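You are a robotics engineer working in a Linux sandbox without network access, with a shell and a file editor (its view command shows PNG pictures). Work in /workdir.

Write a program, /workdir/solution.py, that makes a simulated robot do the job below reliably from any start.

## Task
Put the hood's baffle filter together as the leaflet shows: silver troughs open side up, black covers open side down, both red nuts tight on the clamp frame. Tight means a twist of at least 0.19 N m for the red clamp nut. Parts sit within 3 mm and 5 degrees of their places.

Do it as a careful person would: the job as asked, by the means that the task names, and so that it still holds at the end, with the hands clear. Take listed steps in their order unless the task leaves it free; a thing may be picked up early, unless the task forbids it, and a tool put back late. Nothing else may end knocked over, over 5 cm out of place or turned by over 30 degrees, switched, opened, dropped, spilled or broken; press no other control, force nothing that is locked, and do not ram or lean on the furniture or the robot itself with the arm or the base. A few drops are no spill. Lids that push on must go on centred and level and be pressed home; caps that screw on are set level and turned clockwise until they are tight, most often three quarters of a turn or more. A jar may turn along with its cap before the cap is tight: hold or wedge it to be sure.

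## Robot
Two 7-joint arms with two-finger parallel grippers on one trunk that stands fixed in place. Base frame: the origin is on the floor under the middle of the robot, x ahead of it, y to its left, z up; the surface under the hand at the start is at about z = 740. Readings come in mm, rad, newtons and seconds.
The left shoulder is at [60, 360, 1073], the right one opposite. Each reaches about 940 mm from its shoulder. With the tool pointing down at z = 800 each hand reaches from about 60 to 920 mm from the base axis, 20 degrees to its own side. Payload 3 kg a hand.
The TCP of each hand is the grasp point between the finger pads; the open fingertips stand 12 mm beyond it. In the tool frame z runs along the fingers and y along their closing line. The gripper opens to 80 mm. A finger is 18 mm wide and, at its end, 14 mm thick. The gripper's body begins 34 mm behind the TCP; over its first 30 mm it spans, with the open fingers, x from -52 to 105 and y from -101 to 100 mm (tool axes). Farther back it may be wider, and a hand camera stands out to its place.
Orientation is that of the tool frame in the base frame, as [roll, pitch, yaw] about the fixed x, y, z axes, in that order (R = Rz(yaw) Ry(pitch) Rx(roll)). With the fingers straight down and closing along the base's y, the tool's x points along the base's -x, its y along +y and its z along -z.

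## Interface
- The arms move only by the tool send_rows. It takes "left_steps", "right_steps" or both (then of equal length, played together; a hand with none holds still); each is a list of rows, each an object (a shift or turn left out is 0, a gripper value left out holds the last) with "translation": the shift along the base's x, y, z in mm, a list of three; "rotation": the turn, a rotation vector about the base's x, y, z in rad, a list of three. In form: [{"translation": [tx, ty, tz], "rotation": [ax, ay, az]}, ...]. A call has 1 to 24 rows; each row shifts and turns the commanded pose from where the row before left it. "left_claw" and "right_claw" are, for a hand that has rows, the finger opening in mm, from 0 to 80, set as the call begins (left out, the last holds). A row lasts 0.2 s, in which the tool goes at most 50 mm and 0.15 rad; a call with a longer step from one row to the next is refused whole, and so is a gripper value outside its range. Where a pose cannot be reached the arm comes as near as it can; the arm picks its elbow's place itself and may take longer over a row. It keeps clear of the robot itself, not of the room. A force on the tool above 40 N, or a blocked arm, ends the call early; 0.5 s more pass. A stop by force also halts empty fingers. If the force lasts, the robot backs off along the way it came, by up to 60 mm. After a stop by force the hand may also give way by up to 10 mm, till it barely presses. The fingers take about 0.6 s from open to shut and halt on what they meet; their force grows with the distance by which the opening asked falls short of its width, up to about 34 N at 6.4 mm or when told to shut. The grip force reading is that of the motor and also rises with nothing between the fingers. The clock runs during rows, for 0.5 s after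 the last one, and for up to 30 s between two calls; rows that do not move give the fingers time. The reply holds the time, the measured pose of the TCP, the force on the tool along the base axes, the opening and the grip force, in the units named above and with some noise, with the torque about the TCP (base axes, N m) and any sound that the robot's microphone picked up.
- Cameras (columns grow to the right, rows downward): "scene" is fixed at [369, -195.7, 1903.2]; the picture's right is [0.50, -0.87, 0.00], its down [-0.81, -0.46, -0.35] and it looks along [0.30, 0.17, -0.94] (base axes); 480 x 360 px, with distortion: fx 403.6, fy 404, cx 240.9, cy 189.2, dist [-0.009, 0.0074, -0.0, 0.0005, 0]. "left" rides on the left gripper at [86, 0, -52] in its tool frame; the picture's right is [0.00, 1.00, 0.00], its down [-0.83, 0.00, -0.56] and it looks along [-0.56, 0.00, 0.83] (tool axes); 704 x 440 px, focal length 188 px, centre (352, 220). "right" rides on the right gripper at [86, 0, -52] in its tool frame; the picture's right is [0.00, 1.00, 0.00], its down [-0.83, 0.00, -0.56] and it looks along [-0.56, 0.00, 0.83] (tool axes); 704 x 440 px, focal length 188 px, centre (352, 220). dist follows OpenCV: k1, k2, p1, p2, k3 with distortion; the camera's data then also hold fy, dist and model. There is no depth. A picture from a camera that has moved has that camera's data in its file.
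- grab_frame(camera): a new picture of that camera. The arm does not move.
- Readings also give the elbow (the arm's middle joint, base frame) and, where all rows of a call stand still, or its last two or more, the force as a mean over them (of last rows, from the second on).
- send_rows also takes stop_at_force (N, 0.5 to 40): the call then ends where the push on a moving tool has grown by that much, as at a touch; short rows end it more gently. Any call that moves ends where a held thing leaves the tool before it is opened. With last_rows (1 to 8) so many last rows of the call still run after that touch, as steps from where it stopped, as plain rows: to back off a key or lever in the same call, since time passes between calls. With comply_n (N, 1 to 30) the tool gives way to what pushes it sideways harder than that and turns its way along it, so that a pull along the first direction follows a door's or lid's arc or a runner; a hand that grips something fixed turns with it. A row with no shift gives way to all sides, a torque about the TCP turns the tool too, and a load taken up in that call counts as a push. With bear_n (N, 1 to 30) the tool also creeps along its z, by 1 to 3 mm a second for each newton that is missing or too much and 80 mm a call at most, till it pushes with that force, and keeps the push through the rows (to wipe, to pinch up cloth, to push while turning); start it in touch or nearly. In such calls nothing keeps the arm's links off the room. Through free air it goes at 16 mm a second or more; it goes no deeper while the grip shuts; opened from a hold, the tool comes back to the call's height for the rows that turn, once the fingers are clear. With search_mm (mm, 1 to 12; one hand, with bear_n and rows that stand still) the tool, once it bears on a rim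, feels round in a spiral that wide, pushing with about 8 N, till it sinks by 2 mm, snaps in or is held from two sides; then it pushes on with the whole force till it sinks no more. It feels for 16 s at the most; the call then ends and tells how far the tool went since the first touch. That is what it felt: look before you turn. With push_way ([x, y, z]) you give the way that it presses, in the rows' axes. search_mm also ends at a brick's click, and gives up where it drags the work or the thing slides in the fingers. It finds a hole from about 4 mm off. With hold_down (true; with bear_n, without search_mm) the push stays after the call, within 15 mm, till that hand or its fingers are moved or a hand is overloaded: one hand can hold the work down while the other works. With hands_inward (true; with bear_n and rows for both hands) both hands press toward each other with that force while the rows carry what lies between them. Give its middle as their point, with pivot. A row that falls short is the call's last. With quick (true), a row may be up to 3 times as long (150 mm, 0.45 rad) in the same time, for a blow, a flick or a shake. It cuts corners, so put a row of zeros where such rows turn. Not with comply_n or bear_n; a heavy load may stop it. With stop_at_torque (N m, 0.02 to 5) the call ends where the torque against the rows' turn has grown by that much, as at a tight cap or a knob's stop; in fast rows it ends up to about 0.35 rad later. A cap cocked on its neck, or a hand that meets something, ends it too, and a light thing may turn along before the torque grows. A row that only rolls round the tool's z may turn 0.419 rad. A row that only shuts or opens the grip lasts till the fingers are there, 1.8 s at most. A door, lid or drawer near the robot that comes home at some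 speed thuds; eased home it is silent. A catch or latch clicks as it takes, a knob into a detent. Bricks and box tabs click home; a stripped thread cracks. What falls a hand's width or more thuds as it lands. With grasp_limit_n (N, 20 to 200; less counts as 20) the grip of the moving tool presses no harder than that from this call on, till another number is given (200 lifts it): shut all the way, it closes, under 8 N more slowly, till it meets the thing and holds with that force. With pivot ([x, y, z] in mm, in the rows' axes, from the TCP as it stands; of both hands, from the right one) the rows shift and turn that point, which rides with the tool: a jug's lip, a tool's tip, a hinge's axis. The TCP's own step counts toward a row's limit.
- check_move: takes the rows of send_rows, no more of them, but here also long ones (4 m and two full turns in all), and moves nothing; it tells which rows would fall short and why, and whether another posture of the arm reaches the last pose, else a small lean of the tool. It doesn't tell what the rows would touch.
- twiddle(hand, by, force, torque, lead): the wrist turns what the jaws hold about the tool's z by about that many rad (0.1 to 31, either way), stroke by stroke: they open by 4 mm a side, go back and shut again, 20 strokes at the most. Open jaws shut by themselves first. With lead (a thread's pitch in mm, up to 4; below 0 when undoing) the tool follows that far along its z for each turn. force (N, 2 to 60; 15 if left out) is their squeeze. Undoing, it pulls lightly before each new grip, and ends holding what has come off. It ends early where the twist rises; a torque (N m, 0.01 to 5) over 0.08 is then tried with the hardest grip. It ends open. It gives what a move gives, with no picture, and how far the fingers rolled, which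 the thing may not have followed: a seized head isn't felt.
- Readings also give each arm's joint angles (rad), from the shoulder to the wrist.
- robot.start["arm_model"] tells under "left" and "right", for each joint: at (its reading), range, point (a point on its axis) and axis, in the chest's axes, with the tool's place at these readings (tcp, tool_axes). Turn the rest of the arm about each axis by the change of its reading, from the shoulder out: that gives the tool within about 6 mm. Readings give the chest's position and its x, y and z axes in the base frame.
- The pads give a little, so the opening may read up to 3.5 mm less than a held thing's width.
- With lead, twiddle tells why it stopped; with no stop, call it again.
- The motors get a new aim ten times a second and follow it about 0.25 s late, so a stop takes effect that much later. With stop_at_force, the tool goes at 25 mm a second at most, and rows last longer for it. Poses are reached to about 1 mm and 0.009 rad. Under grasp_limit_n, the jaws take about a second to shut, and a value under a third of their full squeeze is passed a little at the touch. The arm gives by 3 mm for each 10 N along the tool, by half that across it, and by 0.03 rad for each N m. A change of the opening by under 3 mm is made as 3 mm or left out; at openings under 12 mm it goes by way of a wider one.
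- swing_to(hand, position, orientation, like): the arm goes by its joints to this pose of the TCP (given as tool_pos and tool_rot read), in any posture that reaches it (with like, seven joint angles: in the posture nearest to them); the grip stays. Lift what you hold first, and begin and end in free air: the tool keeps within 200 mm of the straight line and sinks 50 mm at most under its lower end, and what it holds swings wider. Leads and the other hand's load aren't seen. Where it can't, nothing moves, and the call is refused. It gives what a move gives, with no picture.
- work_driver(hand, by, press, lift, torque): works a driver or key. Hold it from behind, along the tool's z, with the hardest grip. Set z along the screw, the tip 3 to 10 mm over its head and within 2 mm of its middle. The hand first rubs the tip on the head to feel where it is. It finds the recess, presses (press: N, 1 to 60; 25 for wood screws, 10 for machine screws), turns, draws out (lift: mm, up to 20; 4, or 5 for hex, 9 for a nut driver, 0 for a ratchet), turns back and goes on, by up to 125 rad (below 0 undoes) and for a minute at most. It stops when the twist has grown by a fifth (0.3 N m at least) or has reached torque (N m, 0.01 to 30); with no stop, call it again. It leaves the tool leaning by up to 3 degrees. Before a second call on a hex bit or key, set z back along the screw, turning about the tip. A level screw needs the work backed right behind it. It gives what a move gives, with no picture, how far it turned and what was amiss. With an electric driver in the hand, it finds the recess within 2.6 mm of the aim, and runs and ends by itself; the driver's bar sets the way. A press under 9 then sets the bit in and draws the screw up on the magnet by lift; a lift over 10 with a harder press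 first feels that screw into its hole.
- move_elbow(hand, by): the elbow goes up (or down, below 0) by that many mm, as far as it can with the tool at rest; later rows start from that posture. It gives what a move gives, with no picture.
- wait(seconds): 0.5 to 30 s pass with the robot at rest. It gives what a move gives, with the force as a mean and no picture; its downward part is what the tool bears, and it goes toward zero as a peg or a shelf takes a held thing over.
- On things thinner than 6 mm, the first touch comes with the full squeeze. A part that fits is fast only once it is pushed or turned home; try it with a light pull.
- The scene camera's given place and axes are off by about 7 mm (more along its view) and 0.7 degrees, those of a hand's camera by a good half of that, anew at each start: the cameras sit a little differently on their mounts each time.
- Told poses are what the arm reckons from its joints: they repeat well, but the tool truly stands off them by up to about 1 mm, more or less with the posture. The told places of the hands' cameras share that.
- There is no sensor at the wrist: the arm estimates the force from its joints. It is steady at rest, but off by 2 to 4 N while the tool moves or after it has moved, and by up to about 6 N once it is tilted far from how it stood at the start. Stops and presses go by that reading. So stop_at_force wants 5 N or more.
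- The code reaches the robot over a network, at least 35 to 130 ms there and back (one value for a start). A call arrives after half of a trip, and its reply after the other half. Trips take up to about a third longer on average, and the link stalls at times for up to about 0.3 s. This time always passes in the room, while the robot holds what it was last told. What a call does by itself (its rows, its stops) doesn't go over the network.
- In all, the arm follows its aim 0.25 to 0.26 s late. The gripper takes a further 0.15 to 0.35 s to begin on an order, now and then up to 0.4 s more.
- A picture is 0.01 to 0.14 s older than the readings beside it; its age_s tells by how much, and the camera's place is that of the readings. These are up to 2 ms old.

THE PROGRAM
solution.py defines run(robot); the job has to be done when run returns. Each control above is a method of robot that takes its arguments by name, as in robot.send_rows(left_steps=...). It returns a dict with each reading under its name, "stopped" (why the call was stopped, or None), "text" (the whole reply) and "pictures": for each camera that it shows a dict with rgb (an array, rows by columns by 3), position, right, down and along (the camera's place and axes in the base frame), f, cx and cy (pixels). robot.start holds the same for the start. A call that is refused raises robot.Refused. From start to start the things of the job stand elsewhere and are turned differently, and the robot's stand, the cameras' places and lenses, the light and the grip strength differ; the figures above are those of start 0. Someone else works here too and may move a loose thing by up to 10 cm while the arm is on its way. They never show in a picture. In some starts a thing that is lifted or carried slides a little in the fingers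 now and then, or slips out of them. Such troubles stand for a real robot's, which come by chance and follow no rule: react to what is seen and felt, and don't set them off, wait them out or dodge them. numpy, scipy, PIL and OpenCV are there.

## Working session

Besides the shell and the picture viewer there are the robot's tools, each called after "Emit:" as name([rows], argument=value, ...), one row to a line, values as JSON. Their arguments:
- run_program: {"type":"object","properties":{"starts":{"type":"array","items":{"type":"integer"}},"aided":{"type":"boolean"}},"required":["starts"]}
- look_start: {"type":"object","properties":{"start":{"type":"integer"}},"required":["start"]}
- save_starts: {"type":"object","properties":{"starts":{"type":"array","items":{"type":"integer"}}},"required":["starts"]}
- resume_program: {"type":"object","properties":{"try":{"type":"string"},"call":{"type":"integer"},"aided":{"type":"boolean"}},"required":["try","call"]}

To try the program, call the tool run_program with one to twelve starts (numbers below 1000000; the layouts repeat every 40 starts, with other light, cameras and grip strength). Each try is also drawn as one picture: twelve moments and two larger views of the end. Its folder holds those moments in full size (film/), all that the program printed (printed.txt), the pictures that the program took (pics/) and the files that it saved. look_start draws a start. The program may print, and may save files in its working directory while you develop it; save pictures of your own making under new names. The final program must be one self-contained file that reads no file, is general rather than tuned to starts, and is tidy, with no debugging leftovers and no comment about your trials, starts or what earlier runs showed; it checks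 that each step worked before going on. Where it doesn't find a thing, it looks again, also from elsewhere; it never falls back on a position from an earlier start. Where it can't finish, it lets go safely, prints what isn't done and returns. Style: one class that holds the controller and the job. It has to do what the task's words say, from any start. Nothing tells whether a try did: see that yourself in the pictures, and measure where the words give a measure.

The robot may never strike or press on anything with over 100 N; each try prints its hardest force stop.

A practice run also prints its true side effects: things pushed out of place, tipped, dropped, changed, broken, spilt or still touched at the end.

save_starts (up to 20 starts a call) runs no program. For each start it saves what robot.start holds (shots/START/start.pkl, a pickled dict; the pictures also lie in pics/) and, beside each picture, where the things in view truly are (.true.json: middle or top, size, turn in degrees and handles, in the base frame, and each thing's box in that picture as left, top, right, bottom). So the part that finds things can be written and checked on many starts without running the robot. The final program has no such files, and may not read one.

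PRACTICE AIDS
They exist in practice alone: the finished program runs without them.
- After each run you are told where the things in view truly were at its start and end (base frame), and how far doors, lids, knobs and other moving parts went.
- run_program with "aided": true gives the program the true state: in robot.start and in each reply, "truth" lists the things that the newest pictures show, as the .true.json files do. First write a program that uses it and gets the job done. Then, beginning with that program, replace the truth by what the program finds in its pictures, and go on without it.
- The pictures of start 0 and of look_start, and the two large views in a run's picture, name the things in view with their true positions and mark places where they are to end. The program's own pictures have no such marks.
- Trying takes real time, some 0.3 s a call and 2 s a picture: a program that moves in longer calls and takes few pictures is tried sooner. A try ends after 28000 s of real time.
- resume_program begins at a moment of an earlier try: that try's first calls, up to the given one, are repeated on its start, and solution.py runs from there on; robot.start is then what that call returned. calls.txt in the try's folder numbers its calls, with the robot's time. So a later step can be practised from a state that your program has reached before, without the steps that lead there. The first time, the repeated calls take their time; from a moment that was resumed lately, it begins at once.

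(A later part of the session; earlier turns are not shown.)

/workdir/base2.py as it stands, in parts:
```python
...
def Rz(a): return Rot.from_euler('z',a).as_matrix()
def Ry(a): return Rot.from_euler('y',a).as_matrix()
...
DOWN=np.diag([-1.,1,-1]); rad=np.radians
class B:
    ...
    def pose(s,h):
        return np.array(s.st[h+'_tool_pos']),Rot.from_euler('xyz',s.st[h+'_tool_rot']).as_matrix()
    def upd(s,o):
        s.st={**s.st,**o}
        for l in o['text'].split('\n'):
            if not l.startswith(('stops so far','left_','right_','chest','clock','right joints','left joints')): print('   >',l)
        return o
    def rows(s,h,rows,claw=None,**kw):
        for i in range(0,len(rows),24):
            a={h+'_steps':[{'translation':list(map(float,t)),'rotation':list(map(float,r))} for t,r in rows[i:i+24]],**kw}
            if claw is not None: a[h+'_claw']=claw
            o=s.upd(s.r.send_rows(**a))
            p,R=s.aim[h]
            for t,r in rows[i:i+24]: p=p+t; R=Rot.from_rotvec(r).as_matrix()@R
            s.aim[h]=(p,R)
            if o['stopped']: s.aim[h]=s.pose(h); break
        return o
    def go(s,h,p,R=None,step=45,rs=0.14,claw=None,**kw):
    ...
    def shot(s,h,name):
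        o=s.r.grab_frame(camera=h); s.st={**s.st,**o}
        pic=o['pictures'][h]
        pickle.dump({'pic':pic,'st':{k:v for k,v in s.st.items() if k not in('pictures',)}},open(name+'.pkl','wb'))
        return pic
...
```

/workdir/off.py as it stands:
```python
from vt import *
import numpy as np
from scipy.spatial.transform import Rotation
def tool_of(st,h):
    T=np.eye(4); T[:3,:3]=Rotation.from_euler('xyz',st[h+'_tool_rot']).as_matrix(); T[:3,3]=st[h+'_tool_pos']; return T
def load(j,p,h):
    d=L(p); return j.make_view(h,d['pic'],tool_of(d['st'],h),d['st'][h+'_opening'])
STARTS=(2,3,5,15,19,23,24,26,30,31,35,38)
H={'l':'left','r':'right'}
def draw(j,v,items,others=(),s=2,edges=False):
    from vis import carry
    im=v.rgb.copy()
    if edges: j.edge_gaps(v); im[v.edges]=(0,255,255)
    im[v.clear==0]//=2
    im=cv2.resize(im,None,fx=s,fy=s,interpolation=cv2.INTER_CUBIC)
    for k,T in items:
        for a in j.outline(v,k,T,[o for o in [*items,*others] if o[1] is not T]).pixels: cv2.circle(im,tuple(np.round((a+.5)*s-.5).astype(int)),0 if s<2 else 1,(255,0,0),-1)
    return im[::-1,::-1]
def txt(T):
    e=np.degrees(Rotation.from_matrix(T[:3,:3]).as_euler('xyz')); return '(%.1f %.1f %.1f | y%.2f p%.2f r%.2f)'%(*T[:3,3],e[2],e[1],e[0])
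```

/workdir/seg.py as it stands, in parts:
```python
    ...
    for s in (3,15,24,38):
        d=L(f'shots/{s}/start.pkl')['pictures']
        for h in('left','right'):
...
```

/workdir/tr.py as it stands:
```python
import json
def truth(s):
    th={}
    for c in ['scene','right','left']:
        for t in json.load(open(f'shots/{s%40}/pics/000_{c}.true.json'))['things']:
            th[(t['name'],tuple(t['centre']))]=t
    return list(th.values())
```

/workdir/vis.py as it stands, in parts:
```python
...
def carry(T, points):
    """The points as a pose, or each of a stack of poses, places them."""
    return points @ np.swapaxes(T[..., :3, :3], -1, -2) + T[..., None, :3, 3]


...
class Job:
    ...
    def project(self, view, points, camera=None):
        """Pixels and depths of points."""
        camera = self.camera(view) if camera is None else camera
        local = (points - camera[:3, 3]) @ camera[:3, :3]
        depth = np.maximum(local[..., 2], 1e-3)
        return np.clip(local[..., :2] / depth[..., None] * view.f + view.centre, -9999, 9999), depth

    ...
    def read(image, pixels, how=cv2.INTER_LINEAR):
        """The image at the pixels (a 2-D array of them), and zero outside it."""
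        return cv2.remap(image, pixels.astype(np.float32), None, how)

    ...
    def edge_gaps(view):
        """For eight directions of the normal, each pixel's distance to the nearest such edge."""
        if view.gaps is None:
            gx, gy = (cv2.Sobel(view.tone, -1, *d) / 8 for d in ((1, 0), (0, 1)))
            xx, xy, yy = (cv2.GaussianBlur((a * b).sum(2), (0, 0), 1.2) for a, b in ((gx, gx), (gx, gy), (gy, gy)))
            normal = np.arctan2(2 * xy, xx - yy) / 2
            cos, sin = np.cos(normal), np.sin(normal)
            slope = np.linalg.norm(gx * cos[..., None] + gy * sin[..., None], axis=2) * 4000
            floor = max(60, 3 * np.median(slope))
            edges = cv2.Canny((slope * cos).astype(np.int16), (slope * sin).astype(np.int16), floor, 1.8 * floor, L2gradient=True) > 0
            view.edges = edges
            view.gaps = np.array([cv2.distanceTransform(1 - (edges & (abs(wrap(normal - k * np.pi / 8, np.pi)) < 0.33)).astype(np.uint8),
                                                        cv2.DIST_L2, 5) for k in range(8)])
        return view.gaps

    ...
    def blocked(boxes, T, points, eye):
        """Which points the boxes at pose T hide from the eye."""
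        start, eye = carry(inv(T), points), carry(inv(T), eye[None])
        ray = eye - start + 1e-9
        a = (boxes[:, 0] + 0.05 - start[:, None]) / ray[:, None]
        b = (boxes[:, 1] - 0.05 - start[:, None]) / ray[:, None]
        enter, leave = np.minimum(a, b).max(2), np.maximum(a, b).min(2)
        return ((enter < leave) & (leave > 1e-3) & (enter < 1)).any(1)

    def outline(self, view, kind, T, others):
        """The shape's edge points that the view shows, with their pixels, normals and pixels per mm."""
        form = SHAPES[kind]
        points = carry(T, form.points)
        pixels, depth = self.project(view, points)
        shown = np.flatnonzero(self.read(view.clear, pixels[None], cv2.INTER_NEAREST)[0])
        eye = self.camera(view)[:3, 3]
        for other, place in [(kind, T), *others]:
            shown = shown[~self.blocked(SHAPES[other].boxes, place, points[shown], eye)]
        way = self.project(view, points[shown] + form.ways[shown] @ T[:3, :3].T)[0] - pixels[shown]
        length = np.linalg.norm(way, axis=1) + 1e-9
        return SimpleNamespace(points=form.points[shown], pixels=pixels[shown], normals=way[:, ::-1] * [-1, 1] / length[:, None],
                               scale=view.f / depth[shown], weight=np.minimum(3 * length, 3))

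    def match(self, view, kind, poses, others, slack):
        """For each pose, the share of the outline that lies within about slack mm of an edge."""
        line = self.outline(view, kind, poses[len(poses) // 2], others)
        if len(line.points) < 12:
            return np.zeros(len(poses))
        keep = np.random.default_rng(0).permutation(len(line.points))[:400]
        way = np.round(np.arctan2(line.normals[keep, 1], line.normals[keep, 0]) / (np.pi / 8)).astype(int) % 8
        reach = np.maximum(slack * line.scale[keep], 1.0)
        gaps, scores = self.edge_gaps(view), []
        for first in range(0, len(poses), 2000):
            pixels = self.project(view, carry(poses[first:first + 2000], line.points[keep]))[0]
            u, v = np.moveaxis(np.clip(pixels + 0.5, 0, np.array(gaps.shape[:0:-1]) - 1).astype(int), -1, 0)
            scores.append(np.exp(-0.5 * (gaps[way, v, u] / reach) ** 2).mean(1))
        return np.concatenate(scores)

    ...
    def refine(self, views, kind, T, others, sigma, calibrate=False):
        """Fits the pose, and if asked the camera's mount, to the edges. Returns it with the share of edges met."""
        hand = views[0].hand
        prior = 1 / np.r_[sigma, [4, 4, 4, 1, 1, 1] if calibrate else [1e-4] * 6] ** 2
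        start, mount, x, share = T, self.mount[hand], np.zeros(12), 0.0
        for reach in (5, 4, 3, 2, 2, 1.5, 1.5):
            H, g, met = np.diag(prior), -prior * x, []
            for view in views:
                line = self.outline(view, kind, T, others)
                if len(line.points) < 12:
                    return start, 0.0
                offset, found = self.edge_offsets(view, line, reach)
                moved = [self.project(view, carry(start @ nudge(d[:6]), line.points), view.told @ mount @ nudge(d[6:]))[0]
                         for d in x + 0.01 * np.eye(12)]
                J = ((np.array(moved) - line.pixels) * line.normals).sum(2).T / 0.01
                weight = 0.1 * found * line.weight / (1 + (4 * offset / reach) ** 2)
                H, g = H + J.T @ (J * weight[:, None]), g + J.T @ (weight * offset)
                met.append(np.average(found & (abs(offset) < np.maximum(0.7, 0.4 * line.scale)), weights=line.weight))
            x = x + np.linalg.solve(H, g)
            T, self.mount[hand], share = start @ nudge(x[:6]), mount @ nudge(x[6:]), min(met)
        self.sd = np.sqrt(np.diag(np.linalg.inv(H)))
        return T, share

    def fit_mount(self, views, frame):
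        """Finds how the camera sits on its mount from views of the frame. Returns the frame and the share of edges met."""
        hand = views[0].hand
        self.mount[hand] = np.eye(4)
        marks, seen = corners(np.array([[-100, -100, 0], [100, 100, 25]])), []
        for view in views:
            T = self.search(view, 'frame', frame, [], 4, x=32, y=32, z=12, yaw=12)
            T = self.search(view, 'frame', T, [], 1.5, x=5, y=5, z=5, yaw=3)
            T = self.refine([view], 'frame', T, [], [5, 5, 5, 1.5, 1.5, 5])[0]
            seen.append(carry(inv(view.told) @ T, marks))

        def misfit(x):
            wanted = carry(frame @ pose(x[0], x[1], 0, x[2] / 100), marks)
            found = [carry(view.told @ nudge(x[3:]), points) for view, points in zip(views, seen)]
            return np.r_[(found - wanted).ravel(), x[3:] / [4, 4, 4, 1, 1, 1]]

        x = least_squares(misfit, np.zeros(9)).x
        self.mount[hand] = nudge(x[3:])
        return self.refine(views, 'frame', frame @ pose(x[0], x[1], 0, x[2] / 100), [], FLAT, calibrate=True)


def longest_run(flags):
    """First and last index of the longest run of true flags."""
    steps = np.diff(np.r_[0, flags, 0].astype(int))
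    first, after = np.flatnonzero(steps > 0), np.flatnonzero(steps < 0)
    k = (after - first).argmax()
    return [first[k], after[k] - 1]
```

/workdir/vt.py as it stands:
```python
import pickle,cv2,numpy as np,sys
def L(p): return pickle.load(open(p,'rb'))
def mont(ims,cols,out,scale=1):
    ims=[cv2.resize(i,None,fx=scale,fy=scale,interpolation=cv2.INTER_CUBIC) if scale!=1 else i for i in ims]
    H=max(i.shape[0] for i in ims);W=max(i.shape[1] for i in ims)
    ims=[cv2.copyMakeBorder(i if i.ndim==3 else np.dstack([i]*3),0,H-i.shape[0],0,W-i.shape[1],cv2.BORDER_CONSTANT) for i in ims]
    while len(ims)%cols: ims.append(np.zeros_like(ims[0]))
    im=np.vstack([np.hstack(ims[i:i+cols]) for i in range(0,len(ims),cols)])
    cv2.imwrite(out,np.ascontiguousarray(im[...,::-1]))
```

```bash
cd /workdir; cat base2.py > solution.py; cat >> solution.py <<'E'
def run(robot):
    b=B(robot); h='left'
    def rep(t): print('##',t,b.st[h+'_tool_pos'],b.st[h+'_tool_rot'],b.st[h+'_joint angles'],b.st[h+'_elbow'],b.st['clock'])
    def wind():
        for y in (-110,-30,50): b.go(h,[630,-60,860],Rz(rad(y))@DOWN)
        b.go(h,[640,300,860],Rz(rad(-15))@DOWN); rep('wound')
    wind()
    b.upd(robot.move_elbow(hand=h,by=60)); rep('elbow up')
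    b.go(h,[640,300,870]); rep('after')
    wind()
    q=list(b.st[h+'_joint angles']); az=np.arctan2(300-360,580)
    like=[-az,q[1],0,q[3],0,q[5],rad(-15)-az]
    b.upd(robot.swing_to(hand=h,position=b.st[h+'_tool_pos'],orientation=b.st[h+'_tool_rot'],like=like)); rep('swing')
    b.aim[h]=b.pose(h)
    b.go(h,[640,300,870]); rep('after')
    b.go(h,[520,380,1230],DOWN); rep('park')
    b.go(h,[640,300,870]); rep('after')
    b.go(h,[400,380,860],DOWN); rep('near')
    b.go(h,[400,380,860],Rz(1.)@DOWN); rep('near+')
    b.go(h,[400,380,860],Rz(-1.)@DOWN); rep('near-')
    b.go(h,[640,300,870],DOWN); rep('after')
    b.go(h,[700,300,870],Rz(-1.6)@DOWN); b.go(h,[700,300,870],Rz(-3.1)@Ry(.5)@DOWN); rep('flip')
    b.go(h,[915,400,800]); rep('far')
    b.go(h,[700,300,870])
E
```

```text
(no output)
```

Emit:
run_program(starts=[26], aided=true)

```text
start 26: the program ran to its end; ended at 52 s after 22 calls; force stops 1, the hardest at 40 N; side effects: none; picture: runs/020_start26/film.png
truly, at the start (base frame, mm): filter frame middle [526.0, 145.0, 760.0], turned 2.0 degrees; silver trough middle [526.0, 343.0, 747.0], turned 57.0 degrees; silver trough middle [674.0, 361.0, 747.0], turned -6.0 degrees; silver trough middle [747.0, 111.0, 747.0], turned -37.0 degrees; silver trough middle [843.0, 405.0, 747.0], turned -82.0 degrees; black cover middle [772.0, 511.0, 747.0], turned -97.0 degrees; black cover middle [548.0, 569.0, 747.0], turned -18.0 degrees; black cover middle [390.0, -214.0, 747.0], turned 171.0 degrees; clamp frame middle [854.0, -244.0, 756.0], turned 169.0 degrees; red clamp nut middle [682.0, -338.0, 747.0], turned 48.0 degrees; red clamp nut middle [512.0, 5.0, 747.0], turned -144.0 degrees; baffle filter leaflet middle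 [953.0, 140.0, 873.0], turned -90.0 degrees
truly, at the end (base frame, mm): filter frame middle [526.0, 145.0, 760.0], turned 2.0 degrees; silver trough middle [526.0, 343.0, 747.0], turned 57.0 degrees; silver trough middle [674.0, 361.0, 747.0], turned -6.0 degrees; silver trough middle [747.0, 111.0, 747.0], turned -37.0 degrees; silver trough middle [843.0, 405.0, 747.0], turned -82.0 degrees; black cover middle [772.0, 511.0, 747.0], turned -97.0 degrees; black cover middle [548.0, 569.0, 747.0], turned -18.0 degrees; black cover middle [390.0, -214.0, 747.0], turned 171.0 degrees; clamp frame middle [854.0, -244.0, 756.0], turned 169.0 degrees; red clamp nut middle [682.0, -338.0, 747.0], turned 48.0 degrees; red clamp nut middle [512.0, 5.0, 747.0], turned -144.0 degrees; baffle filter leaflet middle [978.0, 148.0, 873.0], turned -96.0 degrees
[644.8, 502.9, 866.8] [3.138, -0.03, -2.445] [-0.033, 0.464, -0.215, 1.998, 0.162, 0.723, 0.347] [272.9, 385.1, 1319.1] 22.9
## swing [644.9, 502.9, 866.6] [3.139, -0.03, -2.442] [0.106, 0.485, -0.36, 1.995, 0.265, 0.735, 0.281] [277.0, 366.0, 1316.9] 24.0
left go [640. 300. 870.] err [-0.5 -0.2  0.1] [ 1.  1. -0.] F [0.5, -1.3, 0.6] 80.2 0.0 t 25.9
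## after [639.5, 299.8, 870.1] [3.138, -0.03, -2.442] [0.41, 0.419, -0.314, 2.079, 0.227, 0.696, 0.642] [254.0, 302.9, 1330.1] 25.9
left go [ 520.  380. 1230.] err [-0.6  0.4  0.8] [-0. -2. -6.] F [-0.7, -3.1, 0.9] 80.2 0.1 t 28.5
## park [519.4, 380.4, 1230.8] [3.142, 0.002, 3.136] [0.419, -0.344, -0.384, 1.997, -0.127, 1.464, 0.063] [41.0, 401.9, 1396.1] 28.5
left go [640. 300. 870.] err [-0.4 -0.4  0. ] [ 2. -0. -4.] F [-1.2, -1.1, -0.3] 80.2 0.0 t 31.1
## after [639.6, 299.6, 870.0] [3.14, 0.0, 3.138] [0.431, 0.415, -0.328, 2.096, 0.211, 0.661, -0.044] [252.0, 301.1, 1331.0] 31.1
left go [400. 380. 860.] err [-0.8 -0.5  0.6] [-0. -3. -4.] F [0.2, -0.4, 0.3] 80.2 0.0 t 33.1
## near [399.2, 379.5, 860.6] [3.142, 0.003, 3.138] [0.34, -0.15, -0.447, 2.915, -0.183, 0.365, 0.065] [96.0, 385.0, 1397.1] 33.1
left go [400. 380. 860.] err [-0.1  0.2  0.6] [ 4. -1. -5.] F [0.3, -0.5, 0.8] 80.2 0.0 t 35.3
## near+ [399.9, 380.2, 860.6] [3.14, 0.004, -2.147] [0.197, -0.141, -0.286, 2.913, -0.122, 0.367, 1.023] [97.9, 376.1, 1397.0] 35.3
left go [400. 380. 860.] err [-0.4  0.1  0.7] [-3.  0. -6.] F [-2.0, -0.7, 0.4] 80.2 0.0 t 39.1
## near- [399.6, 380.1, 860.7] [-3.14, 0.002, 2.136] [0.489, -0.162, -0.616, 2.909, -0.25, 0.375, -0.892] [95.7, 395.1, 1396.0] 39.1
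left go [640. 300. 870.] err [-0.5 -0.5  0.3] [-4. -0.  1.] F [-1.2, -0.9, 1.7] 80.2 0.0 t 41.5
## after [639.5, 299.5, 870.3] [-3.138, 0.0, -3.141] [0.623, 0.454, -0.525, 2.089, 0.36, 0.686, -0.14] [249.0, 275.0, 1326.0] 41.5
left go [700. 300. 870.] err [-0.9  0.2  0.7] [ 4. -2. -5.] F [-1.1, -1.8, 1.7] 80.2 0.0 t 44.6
left go [700. 300. 870.] err [-0.5  0.6  0.2] [ 3. -1. -2.] F [-0.2, -1.1, 0.6] 80.2 0.0 t 47.6
## flip [699.5, 300.6, 870.2] [-3.138, -0.501, 0.038] [0.159, 0.483, -0.12, 2.171, -0.44, -0.007, -2.595] [278.0, 335.2, 1315.0] 47.6
left go [915. 400. 800.] err [-0.7  1.1  1.3] [-3.  1. -3.] F [-1.6, -2.6, 2.8] 80.2 0.1 t 49.6
## far [914.3, 401.1, 801.3] [3.138, -0.499, 0.04] [-0.164, 1.213, 0.18, 1.018, -0.284, 0.429, -3.014] [382.0, 398.1, 1107.9] 49.6
left go [700. 300. 870.] err [-0.7 -0.3  0. ] [ 1. -1. -1.] F [0.2, -0.1, 0.2] 80.2 0.0 t 51.6
```

```bash
cd /workdir; cut -c1-260 runs/020_start26/printed.txt | head -32
```

```text
   > left hand out of reach, approached as far as the arm can: row 9 (row 9: the arm would meet the other arm; short by 12.0 mm and 0.052 rad)
left go [630. -60. 860.] err [-80.5 149.4  58.7] [ -0.   2. 748.] F [-0.2, -0.7, 1.0] 80.2 0.1 t 3.1
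left go [630. -60. 860.] err [-80.4 149.5  59.2] [ -4.  -4. 750.] F [0.7, 0.3, 0.9] 80.2 0.1 t 6.7
   > the left wrist leant on something, up to 31 N
   > stopped in row 7 (right hand): the force on the tool passed its limit at 40 N (the readings are from after the stop) (hand on the other arm); the commanded pose is now the measured one
left go [630. -60. 860.] err [-87.7 139.6  58.7] [ 64. -81.  -4.] F [1.5, 2.3, 0.6] 80.2 0.0 t 8.7
   > the left wrist leant on something, up to 14 N
left go [640. 300. 860.] err [-1.2 -3.3  1.1] [ 5. 27. 12.] F [0.1, -0.8, -0.1] 80.2 0.1 t 11.1
## wound [638.8, 296.7, 861.1] [-3.14, -0.027, 2.892] [0.052, 0.419, 0.058, 2.082, -0.04, 0.668, -0.113] [263.0, 345.1, 1327.9] 11.1
   > left hand out of reach, approached as far as the arm can: row 1
## elbow up [638.7, 296.4, 861.2] [-3.14, -0.025, 2.894] [0.052, 0.417, 0.058, 2.082, -0.04, 0.667, -0.11] [262.9, 344.1, 1327.9] 12.0
left go [640. 300. 870.] err [-1.5 -3.7  0.9] [ 5. 25. 14.] F [1.6, -0.4, -0.7] 80.2 0.0 t 12.9
## after [638.5, 296.3, 870.9] [-3.14, -0.025, 2.894] [0.052, 0.398, 0.058, 2.084, -0.038, 0.686, -0.112] [258.1, 344.6, 1332.0] 12.9
   > left hand out of reach, approached as far as the arm can: row 6 (row 6: the arm would meet the other arm; short by 24.0 mm and 0.105 rad)
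left go [630. -60. 860.] err [  4.5 201.4   6.6] [ 30.   5. 958.] F [-0.1, -1.3, 1.2] 80.2 0.1 t 14.7
left go [630. -60. 860.] err [  5.  202.1   6.7] [ -6.  29. 958.] F [0.2, -0.2, 1.7] 80.2 0.0 t 17.5
left go [630. -60. 860.] err [  4.8 202.4   6.4] [-36.   6. 967.] F [-1.0, -1.4, 0.6] 80.2 0.2 t 20.3
left go [640. 300. 860.] err [  4.8 202.9   6.8] [ -3.  31. 958.] F [-2.1, -2.1, 1.4] 80.2 0.0 t 22.9
## wound [644.8, 502.9, 866.8] [3.138, -0.03, -2.445] [-0.033, 0.464, -0.215, 1.998, 0.162, 0.723, 0.347] [272.9, 385.1, 1319.1] 22.9
## swing [644.9, 502.9, 866.6] [3.139, -0.03, -2.442] [0.106, 0.485, -0.36, 1.995, 0.265, 0.735, 0.281] [277.0, 366.0, 1316.9] 24.0
left go [640. 300. 870.] err [-0.5 -0.2  0.1] [ 1.  1. -0.] F [0.5, -1.3, 0.6] 80.2 0.0 t 25.9
## after [639.5, 299.8, 870.1] [3.138, -0.03, -2.442] [0.41, 0.419, -0.314, 2.079, 0.227, 0.696, 0.642] [254.0, 302.9, 1330.1] 25.9
left go [ 520.  380. 1230.] err [-0.6  0.4  0.8] [-0. -2. -6.] F [-0.7, -3.1, 0.9] 80.2 0.1 t 28.5
## park [519.4, 380.4, 1230.8] [3.142, 0.002, 3.136] [0.419, -0.344, -0.384, 1.997, -0.127, 1.464, 0.063] [41.0, 401.9, 1396.1] 28.5
left go [640. 300. 870.] err [-0.4 -0.4  0. ] [ 2. -0. -4.] F [-1.2, -1.1, -0.3] 80.2 0.0 t 31.1
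## after [639.6, 299.6, 870.0] [3.14, 0.0, 3.138] [0.431, 0.415, -0.328, 2.096, 0.211, 0.661, -0.044] [252.0, 301.1, 1331.0] 31.1
left go [400. 380. 860.] err [-0.8 -0.5  0.6] [-0. -3. -4.] F [0.2, -0.4, 0.3] 80.2 0.0 t 33.1
## near [399.2, 379.5, 860.6] [3.142, 0.003, 3.138] [0.34, -0.15, -0.447, 2.915, -0.183, 0.365, 0.065] [96.0, 385.0, 1397.1] 33.1
left go [400. 380. 860.] err [-0.1  0.2  0.6] [ 4. -1. -5.] F [0.3, -0.5, 0.8] 80.2 0.0 t 35.3
## near+ [399.9, 380.2, 860.6] [3.14, 0.004, -2.147] [0.197, -0.141, -0.286, 2.913, -0.122, 0.367, 1.023] [97.9, 376.1, 1397.0] 35.3
left go [400. 380. 860.] err [-0.4  0.1  0.7] [-3.  0. -6.] F [-2.0, -0.7, 0.4] 80.2 0.0 t 39.1
## near- [399.6, 380.1, 860.7] [-3.14, 0.002, 2.136] [0.489, -0.162, -0.616, 2.909, -0.25, 0.375, -0.892] [95.7, 395.1, 1396.0] 39.1
```

View /workdir/runs/020_start26/film.png

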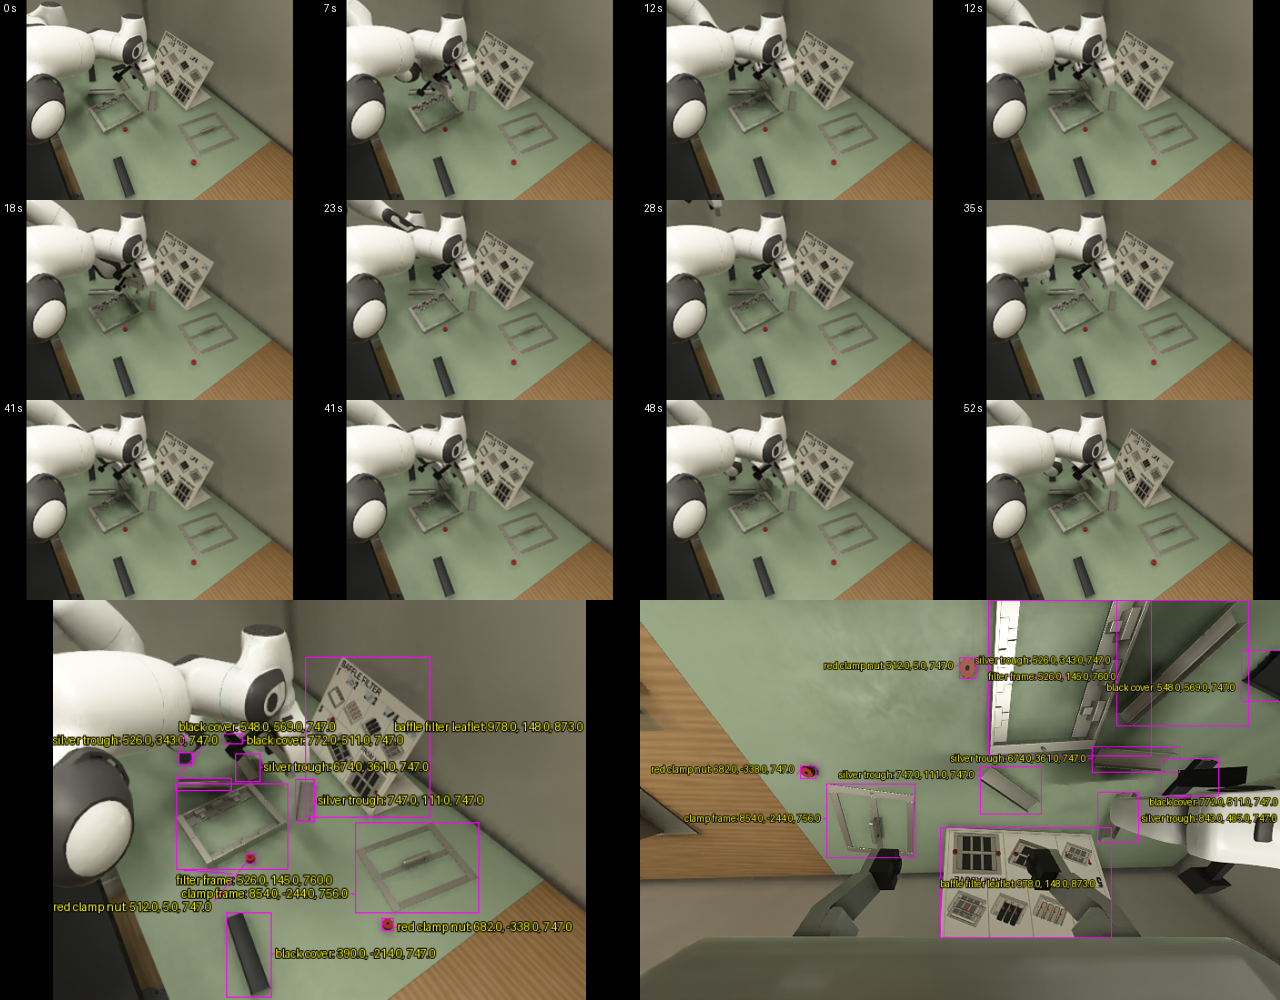

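```bash
cd /workdir; cat > core.py <<'E'
"""Puts the hood's baffle filter together: four troughs, three covers, the clamp frame and two nuts.

Lengths are in mm and poses are 4x4 matrices in the base frame. A part's own axes have their origin
in the middle of its underside, and x along its length.
"""
import itertools
from types import SimpleNamespace

import cv2
import numpy as np
from scipy.optimize import least_squares
from scipy.spatial.transform import Rotation


def pose(x=0.0, y=0.0, z=0.0, yaw=0.0, pitch=0.0, roll=0.0):
    """The matrix of a place and turn; arrays give a stack of them."""
    x, y, z, yaw, pitch, roll = np.broadcast_arrays(x, y, z, yaw, pitch, roll)
    T = np.zeros(x.shape + (4, 4))
    angles = np.stack([roll, pitch, yaw], -1).reshape(-1, 3)
    T[..., :3, :3] = Rotation.from_euler('xyz', angles).as_matrix().reshape(x.shape + (3, 3))
    T[..., 3] = np.stack([x, y, z, np.ones(x.shape)], -1)
    return T


def unpack(T):
    """The six numbers that pose() takes."""
    return np.r_[T[:3, 3], Rotation.from_matrix(T[:3, :3]).as_euler('xyz')[::-1]]


def nudge(d):
    """A small step [x, y, z, about x, about y, about z] as a pose; turns count in mm at 100 mm."""
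    return pose(d[0], d[1], d[2], d[5] / 100, d[4] / 100, d[3] / 100)


def inv(T):
    return np.linalg.inv(T)


def raised(T, by):
    return pose(z=by) @ T


def carry(T, points):
    """The points as a pose, or each of a stack of poses, places them."""
    return points @ np.swapaxes(T[..., :3, :3], -1, -2) + T[..., None, :3, 3]


def heading(T):
    return np.arctan2(T[1, 0], T[0, 0])


def wrap(angle, period=2 * np.pi):
    return (angle + period / 2) % period - period / 2


def longest_run(flags):
    """First and last index of the longest run of true flags."""
    steps = np.diff(np.r_[0, flags, 0].astype(int))
    first, after = np.flatnonzero(steps > 0), np.flatnonzero(steps < 0)
    k = (after - first).argmax()
    return [first[k], after[k] - 1]


def mirrored(*boxes):
    """Boxes (x0, x1, y0, y1, z0, z1) with their mirror images in x and y, as pairs of corners."""
    found = {(*sorted((sx * b[0], sx * b[1])), *sorted((sy * b[2], sy * b[3])), b[4], b[5])
             for b in boxes for sx in (1, -1) for sy in (1, -1)}
    return np.array(sorted(found), float).reshape(-1, 3, 2).transpose(0, 2, 1)


def corners(box):
    return np.array(list(itertools.product(*box.T)))


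def box_edges(boxes):
    return [(a, b) for box in boxes for a, b in itertools.combinations(corners(box), 2) if (a != b).sum() == 1]


def wire(boxes, spacing):
    """Points along the edges of the boxes."""
    return np.vstack([np.linspace(a, b, 2 + int(np.linalg.norm(b - a) / spacing)) for a, b in box_edges(boxes)])


def box_distance(boxes, points):
    """Each point's distance to the nearest box; below zero inside one."""
    out = np.maximum(boxes[:, 0] - points[:, None], points[:, None] - boxes[:, 1])
    return (np.linalg.norm(np.maximum(out, 0), axis=2) + np.minimum(out.max(2), 0)).min(1)


def shape(boxes, edges=None, rings=()):
    """A solid made of boxes, with points along its sharp edges and the edges' directions there."""
    points, ways = [], []
    for a, b in box_edges(boxes) if edges is None else edges:
        length = np.linalg.norm(b - a)
        n, way = int(length / (1.5 if length < 41 else 3)), (b - a) / length
        line = a + np.outer(np.arange(n) + 0.5, b - a) / max(n, 1)
        if edges is None:
            beside = 0.1 * np.array([s for s in itertools.product((-1, 1), repeat=3) if s @ way > 0]) * (1 - way)
            line = line[(sum(1 * (box_distance(boxes, line + s) < 0) for s in beside) % 2 == 1) & (n > 2)]
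        points += list(line)
        ways += [way] * len(line)
    for x, z, radius in rings:
        for a in np.linspace(0, 2 * np.pi, int(radius * 6), endpoint=False):
            points.append([x + radius * np.cos(a), radius * np.sin(a), z])
            ways.append([-np.sin(a), np.cos(a), 0])
    points, first = np.unique(np.round(points, 2), axis=0, return_index=True)
    size = boxes[:, 1].max(0)
    return SimpleNamespace(boxes=boxes, points=points, ways=np.array(ways)[first], size=size,
                           hull=mirrored((-size[0], size[0], -size[1], size[1], 0, size[2])))


def finger_boxes(opening):
    o = opening / 2
    return mirrored((-9, 9, o, o + 14, -8, 12), (-10, 10, o + 2, o + 20, -18, -8), (-11, 11, o + 8, o + 26, -36, -18))


TABLE = 740.0
STUD = 111.0
SHAPES = {
    'frame': shape(mirrored((102, 120, -100, 100, 0, 24.5), (-102, 102, 94, 100, 0, 24.5), (-102, 102, 64, 94, 0, 3.5),
                            (-16.2, 16.2, 81, 94, 0, 21.2), (37.8, 70.2, 81, 94, 0, 21.2),
                            (-6, 6, 66.5, 81, 0, 13), (48, 60, 66.5, 81, 0, 13), (109, 113, -2, 2, 24.5, 40))),
    'trough': shape(mirrored((-80, 80, -18, 18, 0, 1.5), (-80, 80, 18.5, 19.9, 2, 14)),
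                    mirrored((-80, 80, 20, 20, 14, 14), (-80, 80, 18.5, 18.5, 14, 14), (-80, 80, 19.9, 19.9, 2, 2),
                             (80, 80, -17, 17, 1.5, 1.5), (80, 80, -17, 17, 0, 0), (80, 80, 20, 20, 3, 14))),
    'cover': shape(mirrored((-93, 93, -18, 18, 12.5, 14), (-93, 93, 18.5, 19.9, 0, 12)),
                   mirrored((-93, 93, 19.9, 19.9, 12.2, 12.2), (-93, 93, 20, 20, 0, 0),
                            (93, 93, -17, 17, 14, 14), (93, 93, 20, 20, 0, 11))),
    'clamp': shape(mirrored((100, 120, -100, 100, 0.6, 3), (-100, 100, 82, 100, 0.6, 3), (-100, 100, -8, 8, 0.6, 3),
                            (-39, 39, -6, 6, 20, 31.5)), rings=[(-STUD, 3, 4), (STUD, 3, 4)]),
    'nut': shape(mirrored((-11.2, 11.2, -4, 4, 5, 15), (-4, 4, -11.2, 11.2, 5, 15), (-8.4, 8.4, -8.4, 8.4, 5, 15)),
                 [], rings=[(0, 15, 12), (0, 15, 2.75), (0, 5, 12)]),
}

# The places in the frame's axes, in the leaflet's order.
SEATS = ([('trough', pose(x, 0, 4, np.pi / 2)) for x in (-81, -27, 27, 81)]
         + [('cover', pose(x, 0, 11, np.pi / 2)) for x in (-54, 54, 0)]
         + [('clamp', pose(0, 0, 25))] + [('nut', pose(x, 0, 28)) for x in (-STUD, STUD)])

# How each kind is held: the tool's turns, its shifts back and aside, how far the fingertips reach
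# below the top, and the openings to come with, to expect and to let go with. Hover and checks are
# heights of the part's underside over the table on its way in; drop is the most it may fall in its guides.
HALVES = (0, np.pi)
HOLDS = {
    'trough': SimpleNamespace(turns=HALVES, backs=(10, 25, 40), sides=(-19.25, 19.25), top=14, depths=(9.5, 6.5),
                              wide=18, width=2.4, release=12, hover=28, checks=(18,), drop=9),
    'cover': SimpleNamespace(turns=HALVES, backs=(14, 28, 42), sides=(0,), top=14, depths=(10, 6.5),
                             wide=54, width=39.5, release=47, hover=28, checks=(), drop=9),
    'clamp': SimpleNamespace(turns=HALVES, backs=(12, 22), sides=(0,), top=32, depths=(14,),
                             wide=34, width=12, release=30, hover=44, checks=(36,), drop=2),
    'nut': SimpleNamespace(turns=np.arange(8) * np.pi / 4, backs=(0,), sides=(0,), top=15, depths=(12.5,),
                           wide=42, width=25, release=38, hover=45, checks=(), drop=9),
    'frame': SimpleNamespace(turns=(-np.pi / 2, np.pi / 2), backs=(35, 70, -35), sides=(-STUD, STUD), top=24.5, depths=(6,),
                             wide=32, width=19, release=32),
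}

DOWN = np.diag([-1.0, 1.0, -1.0, 1.0])
SIDE = {'left': 1, 'right': -1}
SHOULDER = {hand: np.array([60.0, 360.0 * side, 1073.0]) for hand, side in SIDE.items()}
PARK = {'left': pose(540, 370, 1230) @ DOWN, 'right': pose(540, -450, 1230) @ DOWN}
GRIPPER = wire(mirrored((-52, 52, -101, 101, -110, -34), (-60, 60, -60, 60, -290, -110)), 25)
GRIPPER = np.vstack([GRIPPER, wire([np.array([[0, -40, -100], [108, 40, -34]])], 20)])
LOOK_HEIGHT = 860.0

# How far a fit may move a pose, as for nudge().
FLAT = [5, 5, 0.01, 0.01, 0.01, 5]
FREE = [3, 3, 3, 10, 3, 3]

# The map of the table from above.
CELL = 3.0
MAP_X = np.arange(160.0, 1300.0, CELL)
MAP_Y = np.arange(-800.0, 900.0, CELL)


class Job:
    def __init__(self, robot):
        self.robot = robot
        self.state = dict(robot.start)
        self.aim = {hand: self.tool(hand) for hand in SIDE}
        self.mount = {hand: np.eye(4) for hand in SIDE}
        self.mat_green = {}
        self.mat = self.leaflet = self.frame = self.held = self.active = None
        self.parts = []

    # ------------------------------------------------------------------ the job

    def run(self):
        try:
            self.calibrate()
            for _ in range(60):
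                seat = self.next_seat()
                if seat is None:
                    break
                self.fill(seat)
        except (RuntimeError, self.robot.Refused) as trouble:
            print('Stopped:', trouble)
        try:
            self.let_go()
            self.use(None)
        except (RuntimeError, self.robot.Refused) as trouble:
            print('Could not clear the hands:', trouble)
        missing = [kind for seat, (kind, _) in enumerate(SEATS) if not self.seated(seat)]
        print('Not done: ' + ', '.join(missing) if missing else 'The baffle filter is together and both nuts are tight.')

    def seated(self, seat):
        return next((part for part in self.parts if part.seat == seat), None)

    def next_seat(self):
        return next((seat for seat in range(len(SEATS)) if not self.seated(seat)), None)

    def loose(self, kind):
        return [part for part in self.parts if part.kind == kind and part.seat is None]

    def fill(self, seat):
        """Takes one step towards filling the seat: makes room, brings a part nearer, or sets one in."""
        kind = SEATS[seat][0]
        if not self.loose(kind):
            self.survey()
            if not self.loose(kind):
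                raise RuntimeError('cannot find the next ' + kind)
        if not self.seat_hands(seat, self.frame.T):
            return self.shift_frame(seat)
        plan = self.direct_plan(seat, self.loose(kind))
        if plan:
            if self.pick(plan):
                self.set_in(plan, seat)
            return
        plan = self.relay_plan(seat)
        if plan:
            if self.pick(plan):
                self.set_down(plan.goal)
            return
        self.drag(self.drag_plan(seat))

    def calibrate(self):
        """Finds the things, and how each hand's camera sits on its mount."""
        self.survey()
        for hand in SIDE:
            for attempt in range(3):
                self.use(hand)
                views = []
                for turn in (-1.3, 0.0, 1.3):
                    self.travel(hand, self.vantage(hand, self.frame.T[:2, 3], turn + 0.2 * attempt), claw=40)
                    views.append(self.look(hand))
                frame, share = self.fit_mount(views, self.frame.T)
                if share > 0.5:
                    self.move_frame(frame)
                    break
                self.mount[hand] = np.eye(4)
                self.survey()
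            else:
                raise RuntimeError('cannot make out the frame with the %s camera' % hand)
        self.survey()

    def survey(self):
        """Looks over the whole mat from three poses of each hand and notes what lies where."""
        self.use(None)
        views = []
        for x, y, yaw in ((680, 240, 1.2), (690, 330, -1.2), (450, 300, 0.0)):
            self.glide({hand: pose(x, side * y, 1040, side * yaw) @ DOWN for hand, side in SIDE.items()}, claw=20)
            views += [self.look(hand) for hand in SIDE]
        self.glide(PARK)
        self.read_map(self.top_map(views))

    def pick(self, plan):
        """Grips the part and lifts it. False if it is not where it was or is not held."""
        hand, part, hold = plan.hand, plan.part, HOLDS[plan.part.kind]
        if not self.take_hold(plan):
            return False
        self.held = SimpleNamespace(hand=hand, part=part, T=inv(self.tool(hand)) @ part.T, origin=part.T)
        if part.kind == 'nut':
            self.held.T = self.held.T @ pose(yaw=plan.turn)
        self.glide({hand: raised(self.aim[hand], self.tallest() + 12 - part.T[2, 3])}, step=15)
        if self.holding() and self.find_held(self.look(hand)):
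            return True
        self.recover()
        return False

    def take_hold(self, plan):
        """Shuts the fingers on the part where the plan says."""
        hand, hold = plan.hand, HOLDS[plan.part.kind]
        if not self.approach(plan, hold.wide):
            return False
        if not self.lower(hand, plan.part.T @ plan.grip):
            self.grip(hand, 0)
            if abs(self.opening(hand) - hold.width) < 1.4 + 0.03 * hold.width:
                return True
            self.grip(hand, hold.wide)
        self.rise(hand)
        return False

    def approach(self, plan, opening):
        """Comes to just over the part, looking at it from high and from low. False if plans must change."""
        hand, part = plan.hand, plan.part
        self.use(hand)
        for height in (100, 36):
            before = part.T
            if height == 100:
                self.travel(hand, raised(part.T @ plan.grip, height), claw=opening)
            else:
                self.glide({hand: raised(part.T @ plan.grip, height)})
            if not self.find(self.look(hand), part):
                self.survey()
                return False
            if self.gap(part.kind, before, part.T) > 6 or not self.can_go(hand, part.T @ plan.grip, spare=-5):
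                return False
        self.settle(hand, raised(part.T @ plan.grip, 20), 0.8)
        return True

    def set_in(self, plan, seat):
        """Brings the held part over its seat, lines it up by sight and lets it in."""
        hand, part, hold = plan.hand, plan.part, HOLDS[plan.part.kind]

        def wanted(height):
            return raised(self.frame.T @ plan.seat, height - plan.seat[2, 3]) @ inv(self.held.T)

        def off(height):
            return self.gap(part.kind, part.T, wanted(height) @ self.held.T, flat=True)

        def observe(span):
            view = self.look(hand)
            return self.holding() and self.find_held(view) and self.find_frame(view, span)

        standoff = wanted(self.tallest() + 14 - TABLE) @ pose(30)
        self.travel(hand, standoff if self.can_go(hand, standoff) else standoff @ pose(-30))
        if not (self.holding() and observe(16)):
            return self.recover()
        for _ in range(3):
            last = self.release_height(part, self.frame.T @ plan.seat, inv(self.held.T))
            if last is None or not self.can_go(hand, wanted(last), spare=-8):
                break
            self.glide({hand: wanted(self.tallest() + 14 - TABLE)}, step=25)
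            self.glide({hand: wanted(hold.hover)}, step=15)
            for _ in range(5):
                self.settle(hand, wanted(hold.hover), 0.45)
                if not observe(3):
                    return self.recover()
                if off(hold.hover) < 0.6:
                    break
            if part.kind == 'nut':
                return self.screw(plan, seat)
            for height in (*hold.checks, last):
                gripped = self.held.T
                stopped = self.lower(hand, wanted(height), straight=True)
                if not observe(3):
                    return self.recover()
                if self.gap(part.kind, gripped, self.held.T) > 1.8 or (stopped and part.T[2, 3] > TABLE + height + 1.5):
                    break
            else:
                self.held = None
                self.grip(hand, hold.release)
                return self.check_seat(plan, seat)
            self.glide({hand: raised(self.aim[hand], TABLE + hold.hover + 8 - part.T[2, 3])}, step=8)
            if not observe(6):
                break
        self.recover()

    def check_seat(self, plan, seat):
        """Looks whether the part just let go lies in its seat."""
        hand, part = plan.hand, plan.part
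        self.glide({hand: raised(self.aim[hand], 25)}, step=12)
        above = pose(z=TABLE + 110 - self.aim[hand][2, 3]) @ self.aim[hand]
        self.glide({hand: above}, claw=70)
        view = self.look(hand)
        part.T = self.frame.T @ plan.seat
        if not self.find_frame(view, 8):
            return self.survey()
        place = self.frame.T @ plan.seat
        others = self.others(part)
        level, share = self.refine([view], part.kind, self.search(view, part.kind, place, others, 0.5, x=1.5, y=1.5, yaw=1), others, FLAT)
        T = self.search(view, part.kind, raised(place, 6), others, 1.5, x=3, y=3, z=7.5, pitch=9, roll=6)
        T, best = self.refine([view], part.kind, T, others, FREE)
        if self.gap(part.kind, T, place) < 3 or share > best - 0.05:
            part.T, part.seat = level, seat
        else:
            part.T = T

    def screw(self, plan, seat):
        """Sets the held nut on its stud and turns it clockwise, stroke by stroke, until it is tight."""
        hand, nut, hold = plan.hand, plan.part, HOLDS['nut']
        stud = self.frame.T @ SEATS[seat][1]

        def sunk():
            return (self.tool(hand) @ self.held.T)[2, 3] < TABLE + 37.5

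        self.lower(hand, raised(stud, 8) @ inv(self.held.T), straight=True)
        self.bear(hand, 5, rows=5)
        if not sunk():
            self.bear(hand, 5, search_mm=4)
        if not (sunk() and self.holding()):
            self.glide({hand: raised(self.aim[hand], 25)}, step=8)
            return self.recover()
        self.roll(hand, self.roll_room(hand, 1), bear_n=5)
        self.held = None
        nut.T = raised(stud, 5)
        for _ in range(14):
            self.grip(hand, hold.release)
            view = self.look(hand)
            if not self.find_on_stud(view, nut):
                break
            self.roll(hand, self.roll_room(hand, -1))
            self.settle(hand, pose(*nut.T[:2, 3], TABLE + 45.5, heading(self.tool(hand) @ DOWN)) @ DOWN, 0.9)
            self.grip(hand, 0)
            if abs(self.opening(hand) - hold.width) > 2.5:
                break
            if self.tighten(hand, nut):
                nut.seat = seat
                break
        self.grip(hand, hold.wide)
        self.rise(hand)

    def tighten(self, hand, nut):
        """One stroke on the gripped nut. True if it has come down on the clamp and resists hard enough."""
        room = self.roll_room(hand, 1)
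        if nut.T[2, 3] > TABLE + 30:
            self.roll(hand, room)
            return False
        if not self.roll(hand, room, step=0.2, stop_at_torque=0.2) or self.roll_room(hand, 1) < 0.3:
            return False
        self.roll(hand, 0.6, step=0.1)
        twist = -self.state[hand + '_wrist_torque'][2]
        self.grip(hand, HOLDS['nut'].release)
        twist = -twist - self.state[hand + '_wrist_torque'][2]
        return twist > 0.22 and self.find_on_stud(self.look(hand), nut) and nut.T[2, 3] < TABLE + 29.5

    def set_down(self, goal):
        """Lays the held part on the mat."""
        hand, part = self.held.hand, self.held.part
        self.travel(hand, raised(goal, self.tallest() + 12 - TABLE) @ inv(self.held.T))
        if not self.holding():
            return self.recover()
        self.glide({hand: raised(goal, 10) @ inv(self.held.T)}, step=15)
        self.lower(hand, raised(goal, 0.5) @ inv(self.held.T))
        self.held, part.T = None, goal
        self.grip(hand, HOLDS[part.kind].wide)
        self.rise(hand)

    def let_go(self):
        """Lays whatever is held back where it came from."""
        if self.held and self.holding():
            hand = self.held.hand
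            self.glide({hand: raised(self.aim[hand], max(0, self.tallest() + 12 - self.held.part.T[2, 3]))}, step=15)
            origin = self.held.origin
            self.set_down(pose(*origin[:2, 3], TABLE, heading(origin)))
        self.held = None

    def recover(self):
        """After a slip or a miss: frees the hand and looks at everything anew."""
        self.let_go()
        self.survey()

    def shift_frame(self, seat):
        """Slides the frame by a rail to where the hands can work on it."""
        plan = self.frame_plan(seat)
        if self.take_hold(plan):
            self.glide({plan.hand: plan.goal @ inv(self.frame.T) @ self.aim[plan.hand]}, step=8)
            self.move_frame(plan.goal)
            self.grip(plan.hand, HOLDS['frame'].release)
            self.rise(plan.hand)
            self.survey()

    def drag(self, plan):
        """Presses the shut fingertips on a part that cannot be gripped and draws it to where it can."""
        hand = plan.hand
        if self.approach(plan, 0):
            self.lower(hand, raised(plan.part.T @ plan.grip, 1))
            self.bear(hand, 6, rows=3)
            shift = plan.goal[:3, 3] - plan.start[:3, 3]
            n = int(np.linalg.norm(shift) / 7) + 1
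            self.bear(hand, 6, rows=n, shift=shift / n)
            plan.part.T = pose(*shift) @ plan.part.T
            self.rise(hand)

    # ------------------------------------------------------------------ planning

    def others(self, part):
        return [(other.kind, other.T) for other in [self.frame, *self.parts] if other is not part]

    def tallest(self):
        """The height of the highest thing that a carried part has to clear."""
        return max(carry(T, corners(SHAPES[kind].hull[0]))[:, 2].max() for kind, T in self.others(self.held and self.held.part))

    def move_frame(self, T):
        for part in self.parts:
            if part.seat is not None:
                part.T = T @ inv(self.frame.T) @ part.T
        self.frame.T = T

    @staticmethod
    def gap(kind, A, B, flat=False):
        """How far a corner of the shape lies from itself between two poses, along the second one's axes."""
        if kind == 'nut':
            return abs(A - B)[:2 if flat else 3, 3].max()
        points = corners(SHAPES[kind].hull[0])
        return abs(carry(inv(B) @ A, points) - points)[:, :2 if flat else 3].max()

    @staticmethod
    def wrist_roll(hand, T):
        """About where the last joint stands at this pose of the tool."""
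        x, y = T[:2, 3] - SHOULDER[hand][:2]
        return wrap(SIDE[hand] * (heading(T @ DOWN) - np.arctan2(y, x)) + 0.785) - 0.785

    def room(self, points):
        """How far the points keep from the walls and from the leaning leaflet."""
        x, y, z = carry(inv(self.leaflet), points).T
        leaflet = np.max([0.9 * (0.47 * z - 96 - x), abs(y) - 210, z - 265], axis=0)
        return min(leaflet.min(), self.mat.left + 5 - points[:, 1].max(), self.mat.back - points[:, 0].max())

    def can_go(self, hand, T, spare=0.0):
        """Whether the arm reaches this pose of the tool, with the hand clear of walls, leaflet and table."""
        line = T[:3, 3] - 207 * T[:3, 2] - SHOULDER[hand]
        out = line - (line @ T[:3, 2]) * T[:3, 2]
        stretch = np.linalg.norm(line - 88 * out / np.linalg.norm(out))
        if not (245 + spare < stretch < 698 - spare and T[1, 3] * SIDE[hand] > -260 + spare):
            return False
        points = carry(T, GRIPPER)
        return (-3.2 + spare / 50 < self.wrist_roll(hand, T) < 1.75 - spare / 50
                and self.room(points) > 14 + spare and points[:, 2].min() > TABLE + 12 + spare)

    def clearance(self, points, part):
        """How far the points keep from all things but this part."""
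        least = 99.0
        for kind, T in self.others(part):
            local = carry(inv(T), points)
            local = local[box_distance(SHAPES[kind].hull, local) < 30]
            if len(local):
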